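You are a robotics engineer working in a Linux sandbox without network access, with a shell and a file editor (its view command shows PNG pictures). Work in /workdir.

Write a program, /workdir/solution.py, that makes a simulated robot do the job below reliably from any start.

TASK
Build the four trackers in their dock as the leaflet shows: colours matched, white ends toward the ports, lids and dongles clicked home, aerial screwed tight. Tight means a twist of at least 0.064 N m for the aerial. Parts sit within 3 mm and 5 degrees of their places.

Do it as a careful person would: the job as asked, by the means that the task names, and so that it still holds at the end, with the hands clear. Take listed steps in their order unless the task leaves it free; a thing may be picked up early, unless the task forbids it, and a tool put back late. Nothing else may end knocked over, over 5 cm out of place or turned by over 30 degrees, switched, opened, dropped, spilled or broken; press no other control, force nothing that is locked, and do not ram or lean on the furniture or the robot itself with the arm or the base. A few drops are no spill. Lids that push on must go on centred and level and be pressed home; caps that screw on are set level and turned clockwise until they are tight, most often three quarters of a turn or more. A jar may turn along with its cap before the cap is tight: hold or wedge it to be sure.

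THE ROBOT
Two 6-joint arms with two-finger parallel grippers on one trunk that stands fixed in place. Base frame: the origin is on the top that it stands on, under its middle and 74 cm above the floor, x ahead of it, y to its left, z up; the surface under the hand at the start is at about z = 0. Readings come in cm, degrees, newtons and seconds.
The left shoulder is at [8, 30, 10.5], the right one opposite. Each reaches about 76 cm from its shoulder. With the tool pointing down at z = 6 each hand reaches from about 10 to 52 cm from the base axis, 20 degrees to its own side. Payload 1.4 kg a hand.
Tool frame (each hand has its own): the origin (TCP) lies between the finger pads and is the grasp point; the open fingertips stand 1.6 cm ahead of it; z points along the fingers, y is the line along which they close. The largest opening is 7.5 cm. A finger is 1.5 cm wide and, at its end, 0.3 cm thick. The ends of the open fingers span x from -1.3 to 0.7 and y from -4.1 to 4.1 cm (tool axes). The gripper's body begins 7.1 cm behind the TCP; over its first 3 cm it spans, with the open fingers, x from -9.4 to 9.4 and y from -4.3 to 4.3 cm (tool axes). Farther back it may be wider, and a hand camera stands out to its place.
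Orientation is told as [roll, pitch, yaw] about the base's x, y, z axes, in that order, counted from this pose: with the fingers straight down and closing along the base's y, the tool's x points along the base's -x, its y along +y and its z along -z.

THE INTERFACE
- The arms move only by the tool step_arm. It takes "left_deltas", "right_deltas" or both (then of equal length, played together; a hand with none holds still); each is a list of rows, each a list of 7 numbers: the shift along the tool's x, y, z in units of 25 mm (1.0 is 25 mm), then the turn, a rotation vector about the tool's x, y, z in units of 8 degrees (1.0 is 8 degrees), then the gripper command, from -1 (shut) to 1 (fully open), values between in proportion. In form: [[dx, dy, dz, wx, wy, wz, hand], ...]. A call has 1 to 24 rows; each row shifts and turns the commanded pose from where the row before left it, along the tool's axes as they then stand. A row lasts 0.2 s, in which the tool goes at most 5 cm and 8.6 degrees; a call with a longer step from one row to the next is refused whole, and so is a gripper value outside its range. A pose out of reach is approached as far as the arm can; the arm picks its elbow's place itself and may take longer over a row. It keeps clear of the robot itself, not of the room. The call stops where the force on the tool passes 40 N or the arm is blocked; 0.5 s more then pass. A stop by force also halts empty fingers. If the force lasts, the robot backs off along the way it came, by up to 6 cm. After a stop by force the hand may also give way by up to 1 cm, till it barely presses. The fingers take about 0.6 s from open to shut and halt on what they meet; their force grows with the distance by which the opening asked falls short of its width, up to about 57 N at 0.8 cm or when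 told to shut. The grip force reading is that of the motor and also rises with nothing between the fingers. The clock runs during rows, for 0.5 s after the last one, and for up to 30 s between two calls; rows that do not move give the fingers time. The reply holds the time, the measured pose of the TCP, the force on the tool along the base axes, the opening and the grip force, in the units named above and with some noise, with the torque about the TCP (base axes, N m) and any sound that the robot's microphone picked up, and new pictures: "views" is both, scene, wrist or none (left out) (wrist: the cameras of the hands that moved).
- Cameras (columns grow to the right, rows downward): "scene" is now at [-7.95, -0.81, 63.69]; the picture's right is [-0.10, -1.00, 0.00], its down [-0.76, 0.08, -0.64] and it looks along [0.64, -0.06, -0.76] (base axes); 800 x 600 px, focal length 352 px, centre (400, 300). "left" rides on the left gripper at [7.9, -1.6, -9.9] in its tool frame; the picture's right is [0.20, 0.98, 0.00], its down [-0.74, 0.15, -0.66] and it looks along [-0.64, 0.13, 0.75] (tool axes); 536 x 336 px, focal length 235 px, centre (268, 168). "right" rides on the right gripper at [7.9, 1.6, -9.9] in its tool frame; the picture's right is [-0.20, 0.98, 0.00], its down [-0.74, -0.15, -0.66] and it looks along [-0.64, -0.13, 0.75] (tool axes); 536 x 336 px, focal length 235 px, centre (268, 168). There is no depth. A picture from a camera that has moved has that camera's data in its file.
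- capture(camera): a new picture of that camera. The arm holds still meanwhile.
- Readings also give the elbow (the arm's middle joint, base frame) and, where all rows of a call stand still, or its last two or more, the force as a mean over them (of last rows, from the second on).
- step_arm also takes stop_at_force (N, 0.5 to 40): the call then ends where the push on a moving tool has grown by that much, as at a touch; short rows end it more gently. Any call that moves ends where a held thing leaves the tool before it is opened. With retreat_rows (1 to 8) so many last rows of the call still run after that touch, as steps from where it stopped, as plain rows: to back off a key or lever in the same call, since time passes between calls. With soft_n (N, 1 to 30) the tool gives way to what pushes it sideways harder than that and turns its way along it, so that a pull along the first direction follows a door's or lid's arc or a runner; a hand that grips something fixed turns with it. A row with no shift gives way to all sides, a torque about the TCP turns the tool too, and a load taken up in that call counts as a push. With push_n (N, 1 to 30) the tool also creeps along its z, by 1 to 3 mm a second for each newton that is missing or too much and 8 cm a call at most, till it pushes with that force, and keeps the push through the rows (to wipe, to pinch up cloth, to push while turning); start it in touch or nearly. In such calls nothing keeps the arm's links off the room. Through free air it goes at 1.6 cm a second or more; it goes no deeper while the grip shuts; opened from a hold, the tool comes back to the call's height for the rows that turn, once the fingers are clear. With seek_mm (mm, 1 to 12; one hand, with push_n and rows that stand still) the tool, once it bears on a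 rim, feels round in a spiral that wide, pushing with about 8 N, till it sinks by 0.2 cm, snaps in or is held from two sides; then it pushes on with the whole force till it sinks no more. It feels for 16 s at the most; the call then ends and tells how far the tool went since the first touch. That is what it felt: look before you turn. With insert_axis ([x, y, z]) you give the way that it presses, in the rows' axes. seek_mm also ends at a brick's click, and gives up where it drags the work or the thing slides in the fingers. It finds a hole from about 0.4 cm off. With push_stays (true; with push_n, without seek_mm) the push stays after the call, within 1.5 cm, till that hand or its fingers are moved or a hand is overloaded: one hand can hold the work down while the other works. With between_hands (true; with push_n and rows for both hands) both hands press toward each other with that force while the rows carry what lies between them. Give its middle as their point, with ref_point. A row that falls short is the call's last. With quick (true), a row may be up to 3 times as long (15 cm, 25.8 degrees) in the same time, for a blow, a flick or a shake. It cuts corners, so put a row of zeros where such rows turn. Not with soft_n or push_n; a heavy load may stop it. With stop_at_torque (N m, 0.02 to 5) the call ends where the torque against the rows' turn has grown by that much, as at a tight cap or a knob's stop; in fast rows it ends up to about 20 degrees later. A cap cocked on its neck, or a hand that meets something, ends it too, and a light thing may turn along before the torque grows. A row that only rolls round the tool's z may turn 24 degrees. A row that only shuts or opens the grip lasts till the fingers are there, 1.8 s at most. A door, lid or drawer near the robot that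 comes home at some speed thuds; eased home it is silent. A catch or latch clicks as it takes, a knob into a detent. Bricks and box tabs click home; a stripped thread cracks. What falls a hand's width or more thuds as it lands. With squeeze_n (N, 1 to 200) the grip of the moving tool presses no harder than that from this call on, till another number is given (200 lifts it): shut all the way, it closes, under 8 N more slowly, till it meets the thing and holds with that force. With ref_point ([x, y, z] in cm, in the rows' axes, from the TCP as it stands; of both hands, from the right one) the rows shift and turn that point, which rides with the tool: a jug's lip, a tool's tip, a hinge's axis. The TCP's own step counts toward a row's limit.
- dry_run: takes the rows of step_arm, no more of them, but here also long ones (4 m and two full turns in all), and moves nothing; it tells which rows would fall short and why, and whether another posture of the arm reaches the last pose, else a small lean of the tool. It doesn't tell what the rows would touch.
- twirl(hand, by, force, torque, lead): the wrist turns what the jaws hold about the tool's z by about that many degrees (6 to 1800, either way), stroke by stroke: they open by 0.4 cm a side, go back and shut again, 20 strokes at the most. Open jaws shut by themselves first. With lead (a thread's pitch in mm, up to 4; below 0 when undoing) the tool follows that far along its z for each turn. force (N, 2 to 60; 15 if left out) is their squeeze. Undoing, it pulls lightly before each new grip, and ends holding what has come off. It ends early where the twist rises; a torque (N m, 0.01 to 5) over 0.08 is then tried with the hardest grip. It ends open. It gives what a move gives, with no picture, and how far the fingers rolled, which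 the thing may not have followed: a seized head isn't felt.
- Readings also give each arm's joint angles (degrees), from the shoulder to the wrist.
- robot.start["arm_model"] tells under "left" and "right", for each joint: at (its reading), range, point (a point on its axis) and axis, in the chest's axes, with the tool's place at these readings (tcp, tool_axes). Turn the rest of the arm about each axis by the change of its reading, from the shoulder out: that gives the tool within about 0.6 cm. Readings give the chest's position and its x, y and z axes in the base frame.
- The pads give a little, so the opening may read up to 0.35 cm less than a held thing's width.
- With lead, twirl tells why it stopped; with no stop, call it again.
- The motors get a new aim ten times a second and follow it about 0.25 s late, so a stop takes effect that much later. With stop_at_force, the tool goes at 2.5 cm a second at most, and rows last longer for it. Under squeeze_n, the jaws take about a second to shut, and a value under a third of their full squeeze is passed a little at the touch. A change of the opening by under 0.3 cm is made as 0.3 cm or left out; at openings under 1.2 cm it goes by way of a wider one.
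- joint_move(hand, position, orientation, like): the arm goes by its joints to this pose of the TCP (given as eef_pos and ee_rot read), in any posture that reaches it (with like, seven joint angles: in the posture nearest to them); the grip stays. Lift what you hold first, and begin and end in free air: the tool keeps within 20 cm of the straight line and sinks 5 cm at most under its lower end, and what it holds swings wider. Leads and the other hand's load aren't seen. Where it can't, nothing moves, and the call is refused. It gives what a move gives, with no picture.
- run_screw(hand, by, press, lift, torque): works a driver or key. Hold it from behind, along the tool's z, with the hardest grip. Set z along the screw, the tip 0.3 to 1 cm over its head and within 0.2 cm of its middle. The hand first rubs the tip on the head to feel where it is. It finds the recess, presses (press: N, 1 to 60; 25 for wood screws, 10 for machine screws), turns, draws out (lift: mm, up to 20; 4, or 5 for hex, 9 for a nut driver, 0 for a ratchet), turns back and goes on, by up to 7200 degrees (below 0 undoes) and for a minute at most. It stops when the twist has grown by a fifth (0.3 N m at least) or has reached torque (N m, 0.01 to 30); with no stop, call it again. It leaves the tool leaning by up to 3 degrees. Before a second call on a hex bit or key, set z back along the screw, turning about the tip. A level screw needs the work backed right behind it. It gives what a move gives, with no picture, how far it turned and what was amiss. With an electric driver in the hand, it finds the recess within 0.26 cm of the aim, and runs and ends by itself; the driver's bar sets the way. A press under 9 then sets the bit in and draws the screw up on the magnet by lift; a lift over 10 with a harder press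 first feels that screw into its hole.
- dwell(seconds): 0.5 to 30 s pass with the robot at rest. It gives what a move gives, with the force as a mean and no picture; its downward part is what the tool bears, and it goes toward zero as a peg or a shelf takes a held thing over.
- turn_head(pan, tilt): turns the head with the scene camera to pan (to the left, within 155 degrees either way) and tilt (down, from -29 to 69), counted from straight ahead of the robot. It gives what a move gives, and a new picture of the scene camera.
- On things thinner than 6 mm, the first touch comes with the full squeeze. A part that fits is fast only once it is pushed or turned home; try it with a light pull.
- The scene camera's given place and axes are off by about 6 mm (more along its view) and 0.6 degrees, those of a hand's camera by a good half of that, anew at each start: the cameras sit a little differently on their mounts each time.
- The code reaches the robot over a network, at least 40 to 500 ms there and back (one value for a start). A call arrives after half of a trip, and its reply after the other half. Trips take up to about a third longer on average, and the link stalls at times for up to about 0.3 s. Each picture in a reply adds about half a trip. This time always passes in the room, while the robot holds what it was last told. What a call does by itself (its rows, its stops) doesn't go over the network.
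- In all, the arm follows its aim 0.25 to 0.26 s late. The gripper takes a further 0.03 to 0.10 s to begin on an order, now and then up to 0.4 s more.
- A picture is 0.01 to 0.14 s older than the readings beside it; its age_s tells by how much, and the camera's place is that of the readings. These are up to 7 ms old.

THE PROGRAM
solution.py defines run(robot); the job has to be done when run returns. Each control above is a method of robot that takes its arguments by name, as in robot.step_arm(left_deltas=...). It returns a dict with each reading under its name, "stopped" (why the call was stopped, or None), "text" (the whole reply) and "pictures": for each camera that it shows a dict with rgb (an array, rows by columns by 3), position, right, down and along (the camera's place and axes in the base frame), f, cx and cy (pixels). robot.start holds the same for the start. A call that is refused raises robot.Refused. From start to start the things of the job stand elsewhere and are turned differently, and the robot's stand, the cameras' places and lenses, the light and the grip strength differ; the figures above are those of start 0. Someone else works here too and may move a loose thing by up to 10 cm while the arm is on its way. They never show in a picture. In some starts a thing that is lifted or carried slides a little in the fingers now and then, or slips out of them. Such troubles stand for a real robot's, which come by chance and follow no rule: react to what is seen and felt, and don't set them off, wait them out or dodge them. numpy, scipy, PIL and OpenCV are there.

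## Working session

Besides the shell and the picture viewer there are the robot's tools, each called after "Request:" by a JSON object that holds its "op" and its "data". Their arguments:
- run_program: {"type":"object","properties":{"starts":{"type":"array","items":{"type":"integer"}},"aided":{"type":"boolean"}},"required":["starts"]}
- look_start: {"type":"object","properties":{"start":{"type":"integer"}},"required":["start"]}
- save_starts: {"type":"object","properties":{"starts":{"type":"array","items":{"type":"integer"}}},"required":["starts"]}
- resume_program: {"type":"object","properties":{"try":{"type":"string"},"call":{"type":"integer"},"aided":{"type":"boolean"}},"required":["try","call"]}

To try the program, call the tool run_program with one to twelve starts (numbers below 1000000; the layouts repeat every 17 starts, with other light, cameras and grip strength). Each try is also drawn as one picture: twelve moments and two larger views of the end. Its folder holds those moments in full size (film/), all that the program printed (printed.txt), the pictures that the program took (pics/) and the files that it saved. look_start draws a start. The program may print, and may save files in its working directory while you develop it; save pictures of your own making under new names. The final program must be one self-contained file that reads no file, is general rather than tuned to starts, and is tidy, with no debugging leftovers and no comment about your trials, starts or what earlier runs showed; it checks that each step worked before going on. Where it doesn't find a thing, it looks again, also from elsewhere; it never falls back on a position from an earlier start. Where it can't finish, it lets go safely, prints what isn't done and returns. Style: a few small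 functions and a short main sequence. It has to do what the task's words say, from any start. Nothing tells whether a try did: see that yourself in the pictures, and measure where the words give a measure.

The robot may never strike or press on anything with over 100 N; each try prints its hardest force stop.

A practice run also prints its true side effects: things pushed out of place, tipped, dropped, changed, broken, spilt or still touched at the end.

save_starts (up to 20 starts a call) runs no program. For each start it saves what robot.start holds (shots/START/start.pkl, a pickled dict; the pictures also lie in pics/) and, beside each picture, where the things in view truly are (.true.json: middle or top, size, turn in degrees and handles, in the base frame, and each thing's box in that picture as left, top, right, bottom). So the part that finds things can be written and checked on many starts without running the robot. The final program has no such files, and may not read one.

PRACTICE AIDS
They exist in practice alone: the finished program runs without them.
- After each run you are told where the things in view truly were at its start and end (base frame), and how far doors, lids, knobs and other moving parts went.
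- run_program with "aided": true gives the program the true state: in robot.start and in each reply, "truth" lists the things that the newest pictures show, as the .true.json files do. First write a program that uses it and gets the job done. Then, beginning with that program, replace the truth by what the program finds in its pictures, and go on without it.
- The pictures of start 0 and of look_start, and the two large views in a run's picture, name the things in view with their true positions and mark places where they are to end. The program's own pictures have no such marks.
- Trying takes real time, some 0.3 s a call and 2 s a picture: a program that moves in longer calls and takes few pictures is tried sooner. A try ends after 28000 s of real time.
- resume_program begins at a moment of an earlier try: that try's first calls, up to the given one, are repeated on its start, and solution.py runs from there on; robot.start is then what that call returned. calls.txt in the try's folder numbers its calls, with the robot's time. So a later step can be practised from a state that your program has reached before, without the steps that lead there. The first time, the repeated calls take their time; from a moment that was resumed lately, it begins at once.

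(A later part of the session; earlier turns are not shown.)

```bash
cd /workdir; cat src/5_cell.py; cat dbg.py; cat dev_solution.py
```

```text
# ---------------------------------------------------------------- The robot and what it knows of its surroundings

# How far things may be off at first: the dock (x, y, turn), the head's camera, and each arm's base, zeros and hand.
UNKNOWN = np.r_[3, 3, .05, .5, .5, .9, [.009] * 3,
                np.tile([.3, .3, .3, .015, .015, .005, .5, .7, 1, 1.5, 2.5, 2.5, *[.04] * 3, *[.003] * 3], 2)]
UNEXPLAINED = doubt(.06, .06, .05, .12, .12, .12)
SURE, CLOSE = .55, 40  # the quality from which a sighting is trusted, and the distance of a close look
HEAD_AIMS = [(0, 52), (-45, 52), (45, 52), (-100, 69), (100, 69)]
FROM_BASE = norm(abs(PLAN[..., :2] - [6, 0]) - [0, 30], axis=2)


class Cell:
    """Holds the loose things, the fitted ones (in the dock's frame), and a running estimate of all that is UNKNOWN."""

    def __init__(self, robot):
        self.robot, self.reply, self.sounds, self.setbacks, self.slid = robot, robot.start, '', 0, False
        self.arms = [Arm(self, name) for name in SIDE]
        self.loose, self.fitted, self.distrusted, self.origin, self.leaflet, self.focus = [], [], [], None, None, None
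        self.belief, self.variance, self.head = np.zeros(45), np.eye(45), np.eye(4)

    def call(self, control, **arguments):
        try:
            self.reply = getattr(self.robot, control)(**arguments)
        except self.robot.Refused as refusal:
            raise Trouble(f'{control} was refused: {refusal}')
        self.sounds += str(self.reply.get('heard', ''))
        return self.reply

    def assume(self, belief):
        error = belief * UNKNOWN
        self.dock, self.head = self.origin @ pose([*error[:2], 0, 0, 0, error[2]]), pose(error[3:9])
        for arm, part in zip(self.arms, error[9:].reshape(2, 18)):
            arm.assume(part)

    def assembly(self, dock=None):
        """The parts that are in the dock."""
        return [Thing(thing.name, (self.dock if dock is None else dock) @ thing.T) for thing in self.fitted]

    def furniture(self):
        return [block(self.dock @ shift(z=-DOCK_TOP / 2), DOCK.half * [1, 1, .5]),
                block(self.leaflet @ BOARD @ shift(0, 15.3, -3), [21, 15.3, 3]), *STAND]

    def obstacles(self, arm, but=None):
        """What an arm has to keep clear of while the other one is parked."""
        other = self.arms[arm is self.arms[0]]
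        blocks = [b for thing in self.loose + self.assembly() if thing is not but for b in thing.blocks()]
        wall = block(self.leaflet @ shift(0, 31), [150, 10, 90])
        return np.array(blocks + self.furniture() + other.limbs(PARK) + [FOOT[other.name], wall])

    def body(self, *arms):
        blocks = STAND + list(FOOT.values()) + [limb for arm in arms for limb in arm.limbs(arm.reading())]
        return [outline(b) for b in blocks]

    def whim(self):
        """A random cost, so that what has failed is not tried in just the same way again."""
        return rng.uniform(0, 2 * self.setbacks)

    def park(self, but=None):
        for arm in self.arms:
            if arm is not but and abs(arm.command - PARK).max() > 4:
                arm.travel(PARK)

    # Looking

    def sight_dock(self, shot, others=()):
        """Fits the dock in a picture and learns from it. Gives its pose as the picture has it, or None."""
        def expect(belief):
            self.assume(belief)
            return inv(shot.camera()) @ self.dock

        def linearise(belief):
            moved = [expect(belief + step) for step in 1e-3 * np.eye(45)]
            here = expect(belief)
            return here, np.array([vector(inv(here) @ T) for T in moved]).T / 1e-3

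        here, H = linearise(self.belief)
        shot.T, others = shot.camera(), [(thing.model, thing.T) for thing in [*self.assembly(), *others]]
        prior = 3 * (H @ self.variance @ H.T + UNEXPLAINED) + doubt(.2, .2, .1, .2, .2, .4)
        seen, agreed, information = fit_model(shot, DOCK, self.dock, prior, others, self.dock)
        if agreed < .55:
            return None
        seen, noise, belief = inv(shot.T) @ seen, inv(information + 1e-3 * np.eye(6)) + UNEXPLAINED, self.belief
        for again in (True, False):
            gain = self.variance @ H.T @ inv(H @ self.variance @ H.T + noise)
            belief = self.belief + gain @ (vector(inv(here) @ seen) + H @ (belief - self.belief))
            if again:
                here, H = linearise(belief)
        self.belief, self.variance = belief, self.variance - gain @ H @ self.variance + np.diag([1e-5] * 3 + [1e-4] * 42)
        self.assume(belief)
        shot.T = shot.camera()
        return shot.T @ seen

    def distrust(self, thing, at_most=1.):
        """Lowers the trust in a sighting, and in later ones of that place from afar."""
        thing.quality = min(.6 * thing.quality, at_most)
        self.distrusted.append(thing)

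    def notice(self, shot, reach):
        """Brings the loose things up to date with a picture, as far as `reach`. Only a close look rules a thing out."""
        eye, fresh = shot.T[:3, 3], []
        for thing in list(self.loose):
            distance, shown = norm(thing.T[:3, 3] - eye), self.shown(shot, thing)
            if distance < reach and not thing.perched and shown > (.45 if thing.kind == 'rack' else .75):
                again = recognise(shot, thing.name, thing.T, doubt(.7, .7, .15, 1, 1, 3), self.around(thing))
                if again.quality > SURE:
                    self.loose.remove(thing)
                    fresh.append(again)
                elif distance < CLOSE:
                    self.distrust(thing, 2 * again.quality)
        hidden = [outline(b) for b in self.furniture()[:2]] + [apply(t.T, CORNERS * t.model.half) for t in self.assembly()]
        region = (norm(PLAN - eye, axis=2) < reach) & (FROM_BASE < 72) & (apply(inv(self.leaflet), PLAN)[..., 1] < 20)
        view = PlanView(shot, 1, hidden, self.body(), region)
        self.cover = np.where(view.free & (self.cover <= 0), np.where(view.label >= BARE, 1, -1), self.cover)
        fresh += find_things(view, fresh + [thing for thing in self.loose if thing.quality > SURE], self.setbacks > 0)
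        for thing in fresh:
            if norm(thing.T[:3, 3] - eye) < CLOSE and thing.quality > SURE:
                self.distrusted = [other for other in self.distrusted if not thing.overlaps(other)]
            thing.quality *= .6 ** sum(map(thing.overlaps, self.distrusted))
        ranked, self.loose = sorted(fresh + self.loose, key=lambda thing: -thing.quality - .2 * (thing in fresh)), []
        for thing in ranked:
            if thing.quality > (.3 if self.lacks(thing.name, SURE) else SURE) and not any(map(thing.overlaps, self.loose)):
                self.loose.append(thing)

    def count(self, name, quality):
        return sum(thing.name == name and thing.quality > quality for thing in self.loose + self.fitted)

    def lacks(self, name, quality=0):
        return self.count(name, quality) < STOCK[name]

    def shown(self, shot, thing):
        """The share of a thing that a picture should show."""
        eye, points = shot.T[:3, 3], apply(thing.T, thing.model.points)
        depth = render(self.around(thing), eye, unit(points - eye))[0]
        return shot.shows(points) * np.mean(depth > norm(points - eye, axis=1) - 1.5)

    def around(self, thing):
        """The models that may hide a thing or show behind it."""
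        others = [t for t in self.loose + self.assembly() if t.name != thing.name or not t.overlaps(thing)]
        near = [(t.model, t.T) for t in others if norm(t.T[:3, 3] - thing.T[:3, 3]) < 12]
        return near + [(DOCK, self.dock)] * bool(self.off_dock(thing) < 7)

    def off_dock(self, thing):
        return norm(np.maximum(abs(apply(inv(self.dock), thing.T[:3, 3])) - DOCK.half, 0)[:2])

    def head_shot(self, pan, tilt):
        picture = self.call('turn_head', pan=pan, tilt=tilt)['pictures']['scene']
        given = pose(vector(frame(picture['position'], unit(picture['down']), unit(picture['along']))))
        return Shot(picture, lambda: given @ self.head, self.body(*self.arms))

    def survey(self):
        """Looks over the whole table with the head; the arms are parked."""
        shots = [self.head_shot(pan + rng.uniform(-8, 8) * (self.setbacks > 1), tilt) for pan, tilt in HEAD_AIMS]
        if self.origin is None or all([self.sight_dock(shot) is None for shot in shots[:3]]):
            (dock, merit), shot = max(((find_dock(shot), shot) for shot in shots), key=lambda found: found[0][1])
            if merit < .45:
                raise Trouble('the dock is not to be seen')
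            dock = fit_model(shot, DOCK, dock, doubt(.5, .5, .6, .6, .6, 1.5))[0]
            self.origin = shift(*dock[:2, 3], DOCK_TOP) @ turn('z', yaw_of(dock))
            self.belief[:3], self.variance[:3], self.variance[:, :3] = 0, 0, 0
            self.variance[:3, :3] = np.eye(3)
            for shot in shots[:3]:
                self.sight_dock(shot)
        for shot in shots:
            shot.T = shot.camera()
        self.leaflet = max((find_leaflet(shot) for shot in shots[:3]), key=lambda found: found[1])[0]
        self.cover = np.zeros(PLAN.shape[:2], np.float32)  # 1: bare table, -1: something else, 0: not in any picture
        self.visited = []
        for shot in shots:
            self.notice(shot, 115)
        if self.lacks(AERIAL) and not self.setbacks:
            self.loose += [Thing(AERIAL, thing.T @ SOCKET, .5) for thing in self.loose if thing.kind == 'rack']

    def viewpoints(self, arm, target, margin, height):
        """Some postures from which a hand's camera has a point in view, from about this far above."""
        blocks, found = self.obstacles(arm), []
        for _ in range(2500):
            R = turn('z', rng.uniform(0, 360)) @ DOWN @ turn('y', rng.normal(0, 16)) @ turn('x', rng.normal(0, 13))
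            camera = R @ arm.mount
            ray = camera[:3, :3] @ [rng.uniform(-.5, .5), rng.uniform(-.45, 0), 1]
            T = shift(*target + ray * rng.uniform(.8, 1.2) * height / min(ray[2], -.01) - camera[:3, 3]) @ R
            q = arm.solve(T)
            if unit(ray)[2] < -.4 and slack(q) > 5 and arm.clearance(q, blocks, 7.5, floor=1.5) > margin:
                found += [q] * bool(arm.self_clearance(q, 7.5) > 2.5)
            if len(found) == 25:
                break
        return sorted(found, key=lambda q: norm(arm.tool(q)[:3, 3] - target))[:15]

    def view_anew(self, arm, target, margin, height, been):
        """A hand's picture of a point, from a side unlike those that the hand has been at."""
        choices = self.viewpoints(arm, target, margin, height)
        if choices:
            self.park(but=arm)
            been.append(max(choices, key=lambda q: min((norm(q - other) for other in been), default=0)))
            return arm.travel(been[-1], 7.5, margin, look=True)

    def calibrate(self, arm):
        """Shows the dock to a hand's camera from several sides."""
        been, sighted = [], 0
        for _ in range(12):
            shot = self.view_anew(arm, apply(self.dock, [rng.uniform(-8, 8), 0, 0]), 3 if sighted < 2 else 2, 18.5, been)
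            sighted += shot is not None and self.sight_dock(shot) is not None
            if sighted == 6:
                return
        if sighted < 3:
            raise Trouble(f'the {arm.name} hand cannot see the dock')

    def locate(self, lost):
        """Looks from three sides for a part that may have fallen or been knocked over near its last known place."""
        near, been, shots = lost.T[:3, 3] * [1, 1, 0], [], []
        for arm in sorted(self.arms, key=lambda arm: -arm.side * near[1]):
            shots = shots or [shot for _ in range(3) if (shot := self.view_anew(arm, near + [0, 0, 2], 3.5, 21, been))]
        known = [thing for thing in self.loose if thing is not lost]
        for shot in shots:
            shot.free = shot.without([outline(self.furniture()[1])] + self.body() * (lost.name[1] is None))
            self.sight_dock(shot)
        scene = [(DOCK, self.dock), *((t.model, t.T) for t in known + self.assembly() if norm(t.T[:3, 3] - near) < 28)]
        if shots:
            thing = fallen(shots, scene, lost.name, near)
            self.loose = known + [thing] * bool(thing)
            self.distrusted += [lost] * (not thing)

    def explore(self):
        """Looks with a hand at a doubtful thing, or else at the likeliest place that no picture has explained."""
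        points, cover = PLAN[::5, ::5], self.cover[::5, ::5]
        known = self.furniture() + list(FOOT.values()) + [b for thing in self.loose for b in thing.blocks()]
        likely = (distances(points.reshape(-1, 3), np.array(known)).min(0) > 2.5).reshape(cover.shape) & (cover <= 0)
        likely = cv2.blur(np.float32(likely & (FROM_BASE[::5, ::5] < 62)), (4, 4)) * (apply(inv(self.leaflet), points)[..., 1] < 10)
        table = cv2.GaussianBlur(cover, (0, 0), 7) / (cv2.GaussianBlur(abs(cover), (0, 0), 7) + .03)
        likely *= np.exp(4 * table - (norm(points - self.dock[:3, 3], axis=2) / 45) ** 2)
        doubtful = [t.T[:3, 3] for t in sorted(self.loose, key=lambda t: t.quality)
                    if (self.lacks(t.name, SURE) if t.quality <= SURE else self.count(t.name, SURE) > STOCK[t.name])]
        doubtful = [point for point in doubtful if all(norm(point - other) > 2 for other in self.visited)]
        target = doubtful[0] if doubtful else points.reshape(-1, 3)[likely.argmax()]
        self.cover[norm(PLAN - target, axis=2) < 4] = 1
        self.visited.append(target)
        for arm in sorted(self.arms, key=lambda arm: -arm.side * target[1]):
            for q in sorted(self.viewpoints(arm, target, 4, 24), key=lambda q: apart(arm.tool(q), self.dock)[0])[:1]:
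                self.park(but=arm)
                return self.notice(arm.travel(q, 7.5, 2.5, look=True), 42)

    def take_stock(self):
        """Looks for all that the head has not made out."""
        for _ in range(8):
            if any(self.lacks(name, SURE) for name in STOCK):
                self.explore()

    def find(self, name):
        """The loose things of this name, fallen ones before all. If none is known, looks again, and from elsewhere."""
        for search in range(14):
            found = [thing for thing in self.loose if thing.name == name and (thing.quality > SURE or search > 9)]
            if found:
                return [thing for thing in found if thing.perched or thing.upset() or not self.off_dock(thing)][:1] or found
            if search == 1:
                self.park()
                self.survey()
            elif search or any(thing.name == name for thing in self.loose):
                self.explore()
        raise Trouble('it is not to be found')

"""development wrapper: logs what prog does to o.txt, keeps checkpoints and overlays"""
import sys,os,time,pickle,traceback,builtins
os.environ['OMP_NUM_THREADS']='1'
import prog
from prog import *
np.set_printoptions(precision=2,suppress=True,linewidth=200)
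OUT=open('o.txt','w',buffering=1); S={'n':0,'cell':None,'truth':[],'im':0,'depth':0,'pic':0,'t0':time.time()}
SKIP=('left_','right_','time','chest','head','left joints','right joints')
def say(*a): builtins.print('%4d %5.0f'%(S['n'],S['cell'].reply['time'] if S['cell'] else 0)+' '*S['depth'],*a,file=OUT)
def pr(*a): say('PRINT',*a); builtins.print(S['n'],*a)
prog.print=pr
def err(A,B):
    v=vector(inv(A)@B); return 'mm %s deg %s'%(np.round(v[:3]*10,1).tolist(),np.degrees(v[3:]).round(1).tolist())
def truth(name,T):
    L=[t for t in S['truth'] if name[0] in t['name'] and 'holder' not in t['name'] and (not name[1] or name[1] in t['name'])]
    return min(L,key=lambda t:norm(np.array(t['centre'])-T[:3,3]),default=None)
def tdock():
    d=[t for t in S['truth'] if 'dock' in t['name']]
    if d: S['dock']=shift(*d[0]['centre'][:2],2.5)@turn('z',d[0]['yaw'])
    return S.get('dock')
def vs(name,T):
    t=truth(name,T)
    return 'no truth' if t is None else 'true-est %s yaw %.0f/%.0f tilt %s'%(((np.array(t['centre'])-T[:3,3])*10).round(1).tolist(),t['yaw'],yaw_of(T),t['tilt'])
def indock(name,goal):
    D=tdock()
    if D is None: return 'no truth'
    t=truth(name,D@goal)
    return 'no truth' if t is None else 'TRUE off %s yaw %.0f tilt %s'%(((apply(inv(D),t['centre'])-goal[:3,3])*10).round(1).tolist(),(t['yaw']-yaw_of(D@goal)+180)%360-180,t['tilt'])
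def overlay(shot,items,tag,crop=True):
    im=np.uint8(np.clip(shot.rgb*170*(.6+.4*shot.free[...,None]),0,255)); sc=2
    im=cv2.resize(im,None,fx=sc,fy=sc,interpolation=cv2.INTER_CUBIC)
    for k,(m,T) in enumerate(items):
        try: P=expected_edges(shot,m,T,[])[0]
        except Exception: continue
        for u,v in (shot.pixels(P)+.5)*sc-.5: cv2.circle(im,(int(round(u)),int(round(v))),1,[(255,0,255),(0,255,255)][k>0],-1)
    S['im']+=1; cv2.putText(im,'%d %s'%(S['im'],tag),(8,26),0,.9,(0,0,255),2); os.makedirs('ov',exist_ok=True)
    cv2.imwrite('ov/%03d.jpg'%S['im'],im[...,::-1],[1,80]); return 'im%d'%S['im']
def keep(tag,shot,**k):
    cam=shot.camera; shot.camera=None; os.makedirs('sh',exist_ok=True)
    d=dict(shot.__dict__); d['rgb']=np.float16(d['rgb']); d['free']=np.uint8(d['free']); del d['tone']
    pickle.dump((tag,d,k),open('sh/%03d.pkl'%(S['im']),'wb')); shot.camera=cam
def wrap(owner,name,before=None,after=None):
    f=getattr(owner,name)
    def g(*a,**k):
        x=before(*a,**k) if before else None; S['depth']+=1
        try: r=f(*a,**k)
        except Trouble as e:
            S['depth']-=1; say('!!',name,e); raise
        except Exception as e:
            S['depth']-=1; say('!! BUG',name,traceback.format_exc()[-700:] if not getattr(e,'told',0) else ''); e.told=1; raise
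        S['depth']-=1
        if after: after(r,x,*a,**k)
        return r
    setattr(owner,name,g)
def a_call(r,x,c,control,**k):
    S['n']+=1; S['cell']=c
    if r.get('truth'): S['truth']=r['truth']
    t=[l for l in r['text'].split('\n') if not l.startswith(SKIP+('stops so far',))]
    if (t and control!='turn_head' and any('picture' not in l for l in t)) or r['stopped']: say('>',control,r['stopped'],t,{h:r[h+'_force'] for h in SIDE if h+'_deltas' in k})
wrap(Cell,'call',None,a_call)
def b_sd(c,shot,others=()): return c.belief.copy(),getattr(c,'dock',None)
def a_sd(r,x,c,shot,others=()):
    if r is None: say('dock not seen',overlay(shot,[(DOCK,c.dock)],'nodock')); keep('dock',shot,dock=c.dock)
    elif VERB: say('dock resid',err(c.dock,r),'step %.2f'%norm(c.belief-x[0]))
wrap(Cell,'sight_dock',b_sd,a_sd)
def a_survey(r,x,c,*a,**k):
    D=tdock(); say('survey',len(c.loose),'dock',err(D,c.dock) if D is not None else '', ' '.join('%s%s:%.2f'%((t.name[1] or '')[:1],t.kind[:3],t.quality) for t in c.loose))
wrap(Cell,'survey',None,a_survey)
wrap(Cell,'calibrate',lambda c,a:say('calibrate',a.name),lambda r,x,c,a:say('calibrated',(c.belief*UNKNOWN)[9:].reshape(2,18)[int(a.side<0)]))
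def names(c): return ' '.join('%s%s:%.2f'%((t.name[1] or '')[:1],t.kind[:3],t.quality) for t in c.loose)
wrap(Cell,'explore',lambda c:say('explore; lacks',[n for n in STOCK if c.lacks(n,SURE)]),lambda r,x,c:say('explored',len(c.loose),names(c)))
def a_notice(r,x,c,shot,reach):
    if reach<50:
        say('notice',overlay(shot,[(t.model,t.T) for t in c.loose if norm(t.T[:3,3]-shot.T[:3,3])<reach],'notice'),'gone',[(t.name,t.T[:2,3].round()) for t in x if all(norm(t.T[:3,3]-u.T[:3,3])>2 or t.name!=u.name for u in c.loose)],'new',[(t.name,t.T[:2,3].round(),round(t.quality,2)) for t in c.loose if all(norm(t.T[:3,3]-u.T[:3,3])>2 or t.name!=u.name for u in x)])
wrap(Cell,'notice',lambda c,*a:list(c.loose),a_notice)
wrap(prog,'wander',lambda *a:time.time(),lambda r,x,*a:say('wander %.1fs'%(time.time()-x),np.round(r).tolist()))
def a_plan(m,x,c,things,place): say('plan %.1fs'%(time.time()-x),m.arm.name,m.thing.name,m.thing.T[:3,3].round(1),'q%.2f'%m.thing.quality,'yaw',m.grasp.yaw,'tilt',m.grasp.tilt,m.final.tilt,'cost %.1f'%m.cost,'ASIDE' if m.aside else '','SLANT %s'%err(m.final.T,m.grasp.T) if m.aside and apart(m.final.T,m.grasp.T)[1]>.1 else '',m.goal[:2,3],'up %s->%s'%(m.thing.T[2,:3].round(1),m.goal[2,:3].round(1)) if m.aside else '')
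wrap(prog,'plan',lambda *a:time.time(),a_plan)
def a_str(T,x,c,arm,thing,grasp): say('straddle moved',err(thing.T,T),vs(thing.name,T),'landed',err(T@grasp.T,arm.tool()))
wrap(prog,'straddle',None,a_str)
def a_rec(r,x,shot,name,T,cov,others=()):
    who=sys._getframe(2).f_code.co_name
    if who=='straddle':
        say(who,'q%.2f'%r.quality,err(T,r.T),overlay(shot,[(r.model,r.T)],who))
        if KEEP: keep(who,shot,name=name,T=T,cov=cov,others=[(next((n for n in MODELS if MODELS[n] is m),'dock'),X) for m,X in others],truth=S['truth'])
wrap(prog,'recognise',None,a_rec)
wrap(prog,'take',None,lambda r,x,c,m:say('took w %.2f of %.2f'%(m.arm.read('width'),m.grasp.width),m.arm.read('grip_force')))
def a_refit(r,x,c,arm,shot,D,guesses,enough=.45):
    who=sys._getframe(2).f_code.co_name; T=arm.tool()@arm.held.T; t=truth(arm.held.name,T); TD=tdock()
    rel='' if t is None or TD is None else 'true-est in dock %s tilt %s/%.0f'%(((apply(inv(TD),t['centre'])-apply(inv(D),T[:3,3]))*10).round(1).tolist(),t['tilt'],np.degrees(np.arccos(T[2,2].clip(-1,1))))
    say(who,'%.2f'%r,'LOW' if r<=.45 else '',err(x,arm.held.T),rel,overlay(shot,[(arm.held.model,T),(DOCK,D)],who),'held %s tilt %.0f'%(arm.held.T[:3,3],tilt_of(arm.held.T)) if who=='gauge' else '')
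    if KEEP: keep(who,shot,name=arm.held.name,held=x,tool=arm.tool(),dock=D,fitted=[(t.name,t.T) for t in c.fitted],guesses=guesses,truth=S['truth'])
wrap(prog,'refit',lambda c,arm,*a:arm.held.T,a_refit)
wrap(prog,'sight'); wrap(prog,'gauge'); wrap(prog,'stand_up'); wrap(prog,'approach')
wrap(Arm,'touch_down',lambda a:S['n'],lambda r,x,a:say('touch',r,S['n']-x))
wrap(prog,'feel_in',None,lambda r,x,c,arm,place,lag:say('feel_in',r,err(place,arm.tool()@arm.held.T)))
wrap(prog,'click_home',lambda c,a,p:S['n'],lambda r,x,c,arm,place:say('click',r,S['n']-x-1,err(place,arm.tool()@arm.held.T)))
def a_seated(r,x,c,shot,name,goal):
    say('INSPECT',name,'ok' if r else 'ASTRAY','agreed %.2f'%S['fit'][1],err(S['fit0'],S['fit'][0]),indock(name,goal),overlay(shot,[(MODELS[name],S['fit'][0])],'seated'))
    if KEEP: keep('seated',shot,name=name,T=S['fit0'],fitted=[(t.name,t.T) for t in c.assembly()],dock=c.dock)
wrap(prog,'seated',None,a_seated)
def a_fm(r,x,shot,m,T,*a,**k): S['fit'],S['fit0']=r,T
wrap(prog,'fit_model',None,a_fm)
def mname(m): return next((n for n in MODELS if MODELS[n] is m),'dock')
def a_sp(r,x,*a): S['sp']=r
wrap(prog,'search_pose',None,a_sp)
def a_fallen(r,x,shots,scene,name,near):
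    T=r.T if r else S['sp'][0]; ids=[]
    for s in shots:
        ids.append(overlay(s,[(MODELS[name],T)],'fallen')); keep('fallen',s,name=name,near=near,scene=[(mname(m),X) for m,X in scene],truth=S['truth'],n=S['n'])
    say('FALLEN %.1fs'%(time.time()-x),name,'merit %.2f'%S['sp'][1],'NONE' if not r else 'perched' if r.perched else 'table',T[:3,3],'up',T[2,:3],'from',(T[:2,3]-near[:2]).round(),vs(name,T),*ids)
wrap(prog,'fallen',lambda *a:time.time(),a_fallen)
SAB={'p':0,'todo':0,'rng':np.random.default_rng(1),'kinds':list(SEATS),'done':set()}
real_call=Cell.call
def sabotage(c,control,**k):
    arm=next((a for a in c.arms if a.name+'_deltas' in k and a.held),None); who={f.name for f in traceback.extract_stack()}; R=SAB['rng']
    if arm and SAB['todo'] and arm.opening==0 and who&{'travel','hover','rise'} and 'recover' not in who:
        rows=k[arm.name+'_deltas']
        if len(rows)>3 and R.random()<(.15 if 'take' in who else .6 if 'travel' in who else .4):
            SAB['todo']-=1; n=R.integers(len(rows)//3,len(rows)-1); op=min(1,(arm.read('width')+1.5)/3.75-1)
            rows=(rows[:n]+[r[:6]+[op] for r in rows[n:n+2]])[-22:]+[[0]*6+[op]]*2; real_call(c,control,**{arm.name+'_deltas':rows}); say('SABOTAGE',arm.held.name,(arm.tool()@arm.held.T)[:3,3])
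            arm.anchor(); r=real_call(c,control,**{arm.name+'_deltas':[[0]*6+[-1]]}); c.reply=dict(r,stopped='x',text='the held thing left the tool'); return c.reply
    return real_call(c,control,**k)
Cell.call=sabotage
wrap(prog,'set_down',lambda c,a,T:say('set down',T[:3,3]))
wrap(prog,'plan_slide',lambda c,j:time.time(),lambda r,x,c,j:say('SLIDE plan %.0fs'%(time.time()-x),'awk %.1f'%awkwardness(c,j[:1]),r and (r[0].name,r[1][:3,3],r[2],r[3])))
wrap(prog,'make_room',lambda c,j:(c.slid,c.dock,tdock()),lambda r,x,c,j:c.slid!=x[0] and say('SLID est',err(x[1],c.dock),'true',err(x[2],tdock()) if x[2] is not None else ''))
wrap(prog,'recover',lambda c:say('recover'))
wrap(prog,'tighten',lambda c:say('tighten'))
def state(c):
    d={k:v for k,v in c.__dict__.items() if k not in('robot','reply','arms','loose','fitted','focus','distrusted')}
    return d,[{k:v for k,v in a.__dict__.items() if k!='cell'} for a in c.arms],[[(t.name,t.T,t.quality,t.perched) for t in L] for L in(c.loose,c.fitted)],S['n']
def b_install(c,name,place):
    say('=== install',name,place[0,3],'real %.0fs'%(time.time()-S['t0'])); os.makedirs('ck',exist_ok=True); pickle.dump(state(c),open('ck/%d.pkl'%S['n'],'wb'))
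    if STOP and STOP(c,name): raise SystemExit
    key=(name,place[0,3])
    if key not in SAB['done'] and name[0] in SAB['kinds']: SAB['done'].add(key); SAB['todo']=int(SAB['rng'].random()<SAB['p'])
wrap(prog,'install',b_install)
def restore(robot,path):
    d,arms,(loose,fitted),S['n']=pickle.load(open(path,'rb')); c=Cell.__new__(Cell); c.__dict__.update(d,robot=robot,reply=robot.start,arms=[],loose=[Thing(*t[:3]) for t in loose],fitted=[Thing(*t[:3]) for t in fitted],focus=None,distrusted=[],visited=[],slid=d.get('slid',False))
    for t,u in zip(c.loose,loose): t.perched=len(u)>3 and u[3]
    for a in arms:
        x=Arm.__new__(Arm); x.__dict__.update(a,cell=c,balls=hand_balls(a['name'])); c.arms.append(x)
    S['cell']=c; return c
VERB,KEEP,STOP=False,False,None
def main(robot,resume=None,first=None):
    try:
        if resume:
            c=restore(robot,resume); prog.get_ready=lambda cell:None; C=prog.Cell
            class Fake(C):
                def __new__(k,r): return c
            prog.Cell=Fake; inst=prog.install; done={tuple(t.T[:3,3].round(1)) for t in c.fitted}
            prog.install=lambda cell,name,place: None if tuple(place[:3,3].round(1)) in done else inst(cell,name,place)
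            room=prog.make_room; prog.make_room=lambda cell,jobs: None if tuple(jobs[0][1][:3,3].round(1)) in done else room(cell,jobs)
            if done: prog.tighten=lambda cell:None
            if first: first(c)
        prog.run(robot)
    except SystemExit: pass
    except Exception: pr(traceback.format_exc()[-900:])
    say('END real %.0fs'%(time.time()-S['t0'])); builtins.print('calls',S['n'],'fitted',len(S['cell'].fitted),'real %.0fs'%(time.time()-S['t0']))
import sys
sys.path.insert(0, '/workdir')
import dbg
dbg.VERB, dbg.KEEP = True, True
def run(robot):
    dbg.main(robot)
```

```bash
cd /workdir; cat src/6_plan.py
```

```text
# ---------------------------------------------------------------- Choosing an arm, a grasp and a way

Grasp = namedtuple('Grasp', 'T width yaw tilt')  # T: the tool's pose in the thing's frame
# `goal` is a pose in the dock's frame or, with `aside`, one on the table; `final` is what the grasp has become by then.
Move = namedtuple('Move', 'cost arm thing grasp final goal aside', defaults=[False])
TILTS = (0, -8, 8, -16, 16, -24, 24, -31, 31, -38, 38)
SLANTS = [-40, -14, -.4, 0], [40, 14, .4, .3]  # the bounds of skew, lean, slide and lift
NEVER = 1e3


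def grasp_of(thing, yaw, tilt):
    """The fingers close along the thing's y at yaw 0; with a tilt above 0 the hand leans away from its camera."""
    half = thing.model.half
    height = SEATS[thing.kind].grip - half[2] + .55 * abs(np.sin(np.radians(tilt))) * (thing.kind != 'dongle')
    return Grasp(shift(z=height) @ turn('z', yaw) @ DOWN @ turn('y', tilt) @ inv(TIP), 2 * half[int(yaw % 180 == 0)], yaw, tilt)


def upright_grasps(thing):
    return [grasp_of(thing, yaw, tilt) for yaw in range(0, 360, 45 if thing.kind == 'aerial' else 90) for tilt in TILTS]


def lying_grasps(thing):
    """Grasps of a lying dongle by its rear, from which its plug can be swung down."""
    grasps = [grasp_of(thing, yaw, s * tilt) for yaw in range(0, 360, 90) for s in (1, -1) for tilt in (57, 66, 78, 90)]
    deeper = shift(*[0, 0, .3] - .15 * thing.T[2, :3])
    return [grasp._replace(T=deeper @ grasp.T) for grasp in grasps if (thing.T @ grasp.T)[2, 2] < -.75]


def side_grasps(thing, tilts):
    """Grasps by the middle of a thing, or by the aerial's sleeve, whichever face it lies on."""
    foot, grasps = shift(z=-1.5 * (thing.kind == 'aerial')) @ inv(thing.levelled()), []
    half = abs(foot[:3, :3].T) @ thing.model.half
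    for yaw, tilt in product(range(0, 360, 90), tilts):
        tips = foot @ shift(z=max(.35 + .55 * abs(np.sin(np.radians(tilt))), half[2] - .2)) @ turn('z', yaw)
        grasps.append(Grasp(tips @ DOWN @ turn('y', tilt) @ inv(TIP), 2 * half[int(yaw % 180 == 0)], yaw, tilt))
    return [grasp for grasp in grasps if grasp.width < 6.4]


def toward_ends(thing, grasp):
    """A grasp moved to either end of a thing."""
    along = np.cross(thing.T[2, :3], grasp.T[:3, 1])
    reach = max(0, abs(along) @ thing.model.half - (1.3 if thing.kind == 'dongle' else .8)) * (thing.kind != 'aerial')
    return [grasp._replace(T=shift(*s * reach * along) @ grasp.T) for s in (1, -1)]


def slanted(thing, grasp, skew, lean, slide, lift):
    """A grasp turned about the vertical, leant along the way that it closes, and shifted; the fingers square the thing again."""
    tool, (a, b) = thing.T @ grasp.T, np.radians([abs(skew), abs(lean)])
    tips = shift(*apply(tool, TIP[:3, 3])) @ turn('z', np.degrees(np.arctan2(-tool[0, 1], tool[1, 1])))
    across = 2 * abs(inv(thing.T) @ tips @ turn('z', skew))[:3, 1] @ thing.model.half
    width = min(across, (grasp.width + (2.3 + 2 * abs(slide)) * np.sin(a)) / np.cos(a)) + np.sin(b)
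    slant = tips @ turn('z', skew) @ shift(slide, 0, lift + np.sin(b) * width / 2) @ turn('x', lean) @ inv(tips)
    return grasp._replace(T=inv(thing.T) @ slant @ tool, width=width)


def effort(arm, tool, blocks, opening, high):
    """What it costs to come down to a tool pose from a height: more with tilt, near limits and near obstacles."""
    postures = [arm.over(tool, z) for z in (0, .7, high / 2, high)]
    room = min(map(slack, postures))
    if room < 2.5:
        return 2 * NEVER - room
    if (gap := arm.clearance(postures[0], blocks, opening)) < -.05:
        return NEVER - 200 * gap
    gap = min(arm.clearance(q, blocks, opening) for q in postures[1:])
    own = min(arm.self_clearance(q, opening) for q in postures)
    tight = max(0, 14 - room) ** 2 / 30 + 12 * max(0, .6 - gap) + 10 * max(0, 1.3 - own) ** 2
    return NEVER * (gap < .1 or own < -.7) + (np.arccos(-tool[2, 2].clip(-1, 1)) / .25) ** 2 + tight


def berth(thing):
    """How much wider than a thing the fingers open to take it, and from how far above they come."""
    return (3.2, 7.5) if thing.kind == 'aerial' else (1.2, 5)


def pick_effort(arm, thing, grasp, blocks):
    spare, high = berth(thing)
    sunk = max(0, abs(thing.T[2, :3]) @ thing.model.half - thing.T[2, 3])  # then the table seems that much too low as well
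    tool = shift(z=sunk) @ thing.T @ grasp.T
    sight = np.linspace(apply(tool, TIP[:3, 3]) + [0, 0, .5], apply(tool, arm.mount[:3, 3]) + [0, 0, 1.6], 15)[1:]
    return effort(arm, tool, blocks, grasp.width + spare, high) + 6 * (distances(sight, blocks).min() < .2)


def endings(cell, thing, place):
    """The moves that would bring a thing to a place in the dock, if it could be picked up so."""
    seat, moves = SEATS[thing.kind], []
    for arm in cell.arms:
        blocks = cell.obstacles(arm, but=thing)
        for grasp in upright_grasps(thing):
            tool = shift(z=seat.rest) @ cell.dock @ place @ grasp.T
            cost = effort(arm, tool, blocks, grasp.width + seat.spare, seat.rim - seat.rest + 2.5) + cell.whim()
            pressed = arm.solve(tool, [0, 0, -max(seat.push, 4)], apply(tool, TIP[:3, 3]))
            if cost < NEVER and slack(pressed) > 0 and arm.self_clearance(pressed, grasp.width) > .4:
                for angle in seat.turns:
                    final = grasp_of(thing, grasp.yaw + angle, grasp.tilt)
                    moves.append(Move(cost, arm, thing, final, final, place @ turn('z', -angle)))
    moves.sort(key=lambda move: move.cost)
    if thing.kind == 'dongle' and thing.T[2, 2] < .7:
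        return [move._replace(grasp=grasp, cost=move.cost + (abs(grasp.tilt) - 57) / 5) for move in moves
                for grasp in lying_grasps(thing) if grasp.yaw == move.final.yaw % 360]
    return moves


def tilt_of(held):
    """The tilt of the grasp in which a part has this pose in the tool's frame."""
    return np.degrees(np.arctan2(held[0, 2], -held[2, 2]))


def swing(wall, held, end, lean, thickness):
    """Tool poses that swing a dongle down against a wall: its lean goes to 0, and its tilt in the fingers to `end`."""
    start, poses = tilt_of(held), []
    way, (sideways, _, length) = np.sign(start - end), apply(turn('y', start) @ inv(PAD) @ held, [0, 0, -2.2])
    for k in np.linspace(0, 1, 6):
        sin, cos = np.sin(np.radians(lean * (1 - k))), np.cos(np.radians(lean * (1 - k)))
        out = max(length * sin + .21 * cos, (length - 1.1) * sin + thickness * cos) - (way * sideways + .15 * k) * cos
        tilt = start + k * (end - start) - way * lean * (1 - k)
        poses.append(wall @ shift(0, out, .7 + length * cos) @ turn('z', -90 * way) @ DOWN @ turn('y', tilt) @ inv(PAD))
    return poses


def wall_of(dock, angle):
    """The foot of the middle of one of the dock's sides; y points out."""
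    return dock @ turn('z', angle) @ shift(0, DOCK.half[int(angle % 180 == 0)], -DOCK_TOP)


def plan_swing(cell, move, held):
    """The best place along the dock's sides to stand a held dongle up: the wall's pose and the tool's."""
    walls = [wall_of(cell.dock, angle) @ shift(x) for angle in range(0, 360, 90)
             for x in (np.arange(-12, 13, 3) if angle % 180 == 0 else (-4, 0, 4))]
    blocks, thickness, options = cell.obstacles(move.arm, but=move.thing), 1.48 - move.grasp.width / 2, []
    for wall, lean in product(walls, np.minimum([60, 45, 72], abs(tilt_of(held) - move.final.tilt) + np.array([0, -12, 12]))):
        poses = swing(wall, held, move.final.tilt, max(lean, 5), thickness)
        room = min(slack(move.arm.solve(T)) for T in (poses[0], poses[-1]))
        if room > 4 and distances(apply(wall, [[0, 1.8, 1], [0, 3.6, 1]]), blocks).min() > 1.6:
            options.append((max(0, 20 - room) + max(0, lean - 60) + 60 * (1 + poses[0][2, 2]) + cell.whim(), wall, poses))
    for _, wall, poses in sorted(options, key=lambda option: option[0]):
        ends = shift(*1.5 * wall[:3, 1]) @ poses[0], poses[0], poses[3], poses[-1], wall @ shift(0, 2, -1) @ inv(wall) @ poses[-1]
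        if all(effort(move.arm, T, blocks, move.grasp.width + .8, 3.5) < 12 for T in ends):
            return wall, poses


def cheapest(cell, thing, ends, but):
    """The best of these endings for which a thing can be picked up where it is."""
    blocks, picks, moves = {arm: cell.obstacles(arm, but) for arm in cell.arms}, {}, []
    for move in ends:
        if move.cost < min((m.cost + 4 for m in moves), default=NEVER):
            key = move.arm, move.grasp.yaw % 360, move.grasp.tilt
            if key not in picks:
                picks[key] = pick_effort(move.arm, thing, move.grasp, blocks[move.arm])
            moves.append(move._replace(cost=move.cost + picks[key]))
    for move in sorted(moves, key=lambda move: move.cost)[:12]:
        if move.cost < NEVER and (move.grasp.tilt == move.final.tilt or plan_swing(cell, move, inv(move.grasp.T))):
            return move


def free_spots(cell, thing):
    """Places and headings in the middle of the table where a thing could be set down, the likelier ones first."""
    spots = grid(np.arange(12, 50, 2.5), np.arange(-36, 37, 3), [1])
    room = distances(spots, cell.obstacles(cell.arms[0], but=thing)).min(0) - norm(sorted(thing.model.half)[1:])
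    spots = spots[(room > 1) & (apply(inv(cell.leaflet), spots)[:, 1] < -5)]
    options = [(norm(spot - [28, 0, 0]) + rng.uniform(0, 25), *spot[:2], yaw) for spot in spots for yaw in range(0, 360, 30)]
    return [shift(x, y) @ turn('z', yaw) for _, x, y, yaw in sorted(options)]


def lifts(cell, thing):
    """Picks that only lift a thing to put it down elsewhere. Where no square grasp is easy, the best ones are slanted at random."""
    blocks = {arm: cell.obstacles(arm, but=thing) for arm in cell.arms}

    def pick(arm, square, slant, extra):
        grasp = slanted(thing, square, *slant)
        cost = extra + abs(slant) @ [.25, .7, 3, 8] + pick_effort(arm, thing, grasp, blocks[arm]) + NEVER * (grasp.width > 6.4)
        return Move(cost + cell.whim(), arm, thing, grasp, square, thing.levelled(), aside=True), slant, extra

    squares = upright_grasps(thing) if thing.T[2, 2] > .7 else side_grasps(thing, TILTS)
    tried = [pick(arm, square, np.zeros(4), 0) for arm, square in product(cell.arms, squares)]
    if min(move.cost for move, *_ in tried) > 8:
        tried += [pick(move.arm, end, slant, 5) for move, slant, _ in tried for end in toward_ends(thing, move.final)]
    for good_enough in range(8, 24, 2):
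        if min(move.cost for move, *_ in tried) > good_enough:
            tried += [pick(move.arm, move.final, np.clip(rng.normal(slant, [15, 5, .3, .1]), *SLANTS), extra)
                      for move, slant, extra in sorted(tried, key=lambda entry: entry[0].cost)[:60] for _ in range(5)]
    return [move for move, *_ in tried if move.cost < NEVER]


def flips(cell, thing, but):
    """Picks that turn a thing a quarter nearer to upright: the hand leans one way to take it, the other way to put it down."""
    blocks, level, moves = {arm: cell.obstacles(arm, but) for arm in cell.arms}, thing.levelled(), []
    for arm, grasp in product(cell.arms, side_grasps(thing, (40, 45, 50))):
        rest = Thing(thing.name, turn('y', -90 * np.sign(grasp.tilt)) @ turn('z', -grasp.yaw) @ level).levelled()
        if rest[2, 2] > level[2, 2] + .5 and abs(rest[2, 1]) < .5:
            cost = pick_effort(arm, thing, grasp, blocks[arm]) + cell.whim()
            moves += [Move(cost, arm, thing, grasp, grasp, rest, aside=True)] * bool(cost < NEVER)
    return moves


def set_aside(cell, thing, picks, onward, good_enough):
    """Joins one of these picks with a place on the table, from where `onward` gives the cost of going on."""
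    blocks, moves = {arm: cell.obstacles(arm, but=thing) for arm in cell.arms}, []
    picks = sorted(picks, key=lambda pick: pick.cost)[:8]
    for spot in free_spots(cell, thing)[:300 if picks else 0]:
        cost, i = min((pick.cost + pick_effort(pick.arm, Thing(thing.name, spot @ pick.goal), pick.final, blocks[pick.arm]), i)
                      for i, pick in enumerate(picks))
        if cost < NEVER and (cost := cost + onward(Thing(thing.name, spot @ picks[i].goal))) < NEVER:
            moves.append(picks[i]._replace(cost=cost, goal=spot @ picks[i].goal))
            if len(moves) == 12 or cost < picks[0].cost + good_enough:
                break
    return min(moves, key=lambda move: move.cost, default=None)


def rescue(cell, thing):
    """A move that lays a fallen thing on the table, turned further toward upright where that can be done."""
    onward = lambda there: min((move.cost for move in flips(cell, there, thing)), default=NEVER) if there.upset() else 0
    return (set_aside(cell, thing, flips(cell, thing, thing) if thing.upset() else [], onward, 15)
            or set_aside(cell, thing, lifts(cell, thing), onward, 15))


def spare_port_endings(cell, thing, place):
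    """Moves that stand a dongle in another free port, where it can be taken by its other faces."""
    for port in (place_of('dongle', colour) for colour in BAYS):
        there = Thing(thing.name, cell.dock @ port)
        if norm(port - place) > 1 and all(norm(t.T[:3, 3] - port[:3, 3]) > 1 for t in cell.fitted):
            if cheapest(cell, there, endings(cell, there, place), thing):
                yield from endings(cell, thing, port)


def awkwardness(cell, jobs):
    """What it would cost to fill these places in the dock, leaving the picking aside."""
    return sum(min([40] + [move.cost for move in endings(cell, Thing(name, cell.dock @ place), place)]) for name, place in jobs)


def plan_slide(cell, jobs):
    """The best way to push the dock a little along, if that eases these jobs: an arm, its pose, the direction and how far."""
    home, options = cell.dock, [(awkwardness(cell, jobs) - 3, None)]
    for angle, length in product(range(0, 360, 90), (2, 3.5)):
        wall, front = wall_of(home, angle), wall_of(home, angle + 180)
        way, breadth = front[:3, 1], DOCK.half[int(angle % 180 != 0)]
        swept = apply(front, grid(np.linspace(-breadth, breadth, 30), [length / 2, length], [1]))
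        if distances(swept, cell.obstacles(cell.arms[0])).min() > .5:
            pushes = [(arm, wall @ shift(0, 1.5, .9) @ turn('z', yaw) @ DOWN @ turn('y', tilt) @ inv(TIP))
                      for arm, yaw, tilt in product(cell.arms, range(0, 360, 30), (0, -16, 16))]
            costs = np.array([effort(arm, T, cell.obstacles(arm), 0, 4) for arm, T in pushes])
            cell.dock = shift(*length * way) @ home
            costs += [effort(arm, shift(*length * way) @ T, cell.obstacles(arm), 0, 4) for arm, T in pushes]
            options.append((costs.min() / 4 + length + awkwardness(cell, jobs), (*pushes[costs.argmin()], way, length)))
            cell.dock = home
    return min(options, key=lambda option: option[0])[1]


def plan(cell, things, place):
    """The next move toward filling a place in the dock with one of these things."""
    options = []
    for thing in things:
        if thing.perched or thing.upset():
            options.append((0, rescue(cell, thing), thing, []))
            continue
        ends = endings(cell, thing, place)
        if thing.kind == 'dongle' and thing.T[2, 2] < .7 and not (ends and ends[0].cost < 8):
            ends += [move._replace(cost=move.cost + 6) for move in spare_port_endings(cell, thing, place)]
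        ends.sort(key=lambda move: move.cost)
        move = cheapest(cell, thing, ends, thing)
        options.append((move.cost + 10 * (1 - thing.quality) if move else NEVER - thing.quality, move, thing, ends))
    for cost, move, thing, ends in sorted(options, key=lambda option: option[0]):
        if ends and not (move and move.cost < ends[0].cost + 10):
            onward = lambda there: getattr(cheapest(cell, there, ends, thing), 'cost', NEVER)
            aside = set_aside(cell, thing, lifts(cell, thing), onward, ends[0].cost + 2)
            move = aside if aside and not (move and move.cost < aside.cost + 4) else move
        if move:
            return move
        cell.distrust(thing)
    raise Trouble('no arm can bring it to its place')
```

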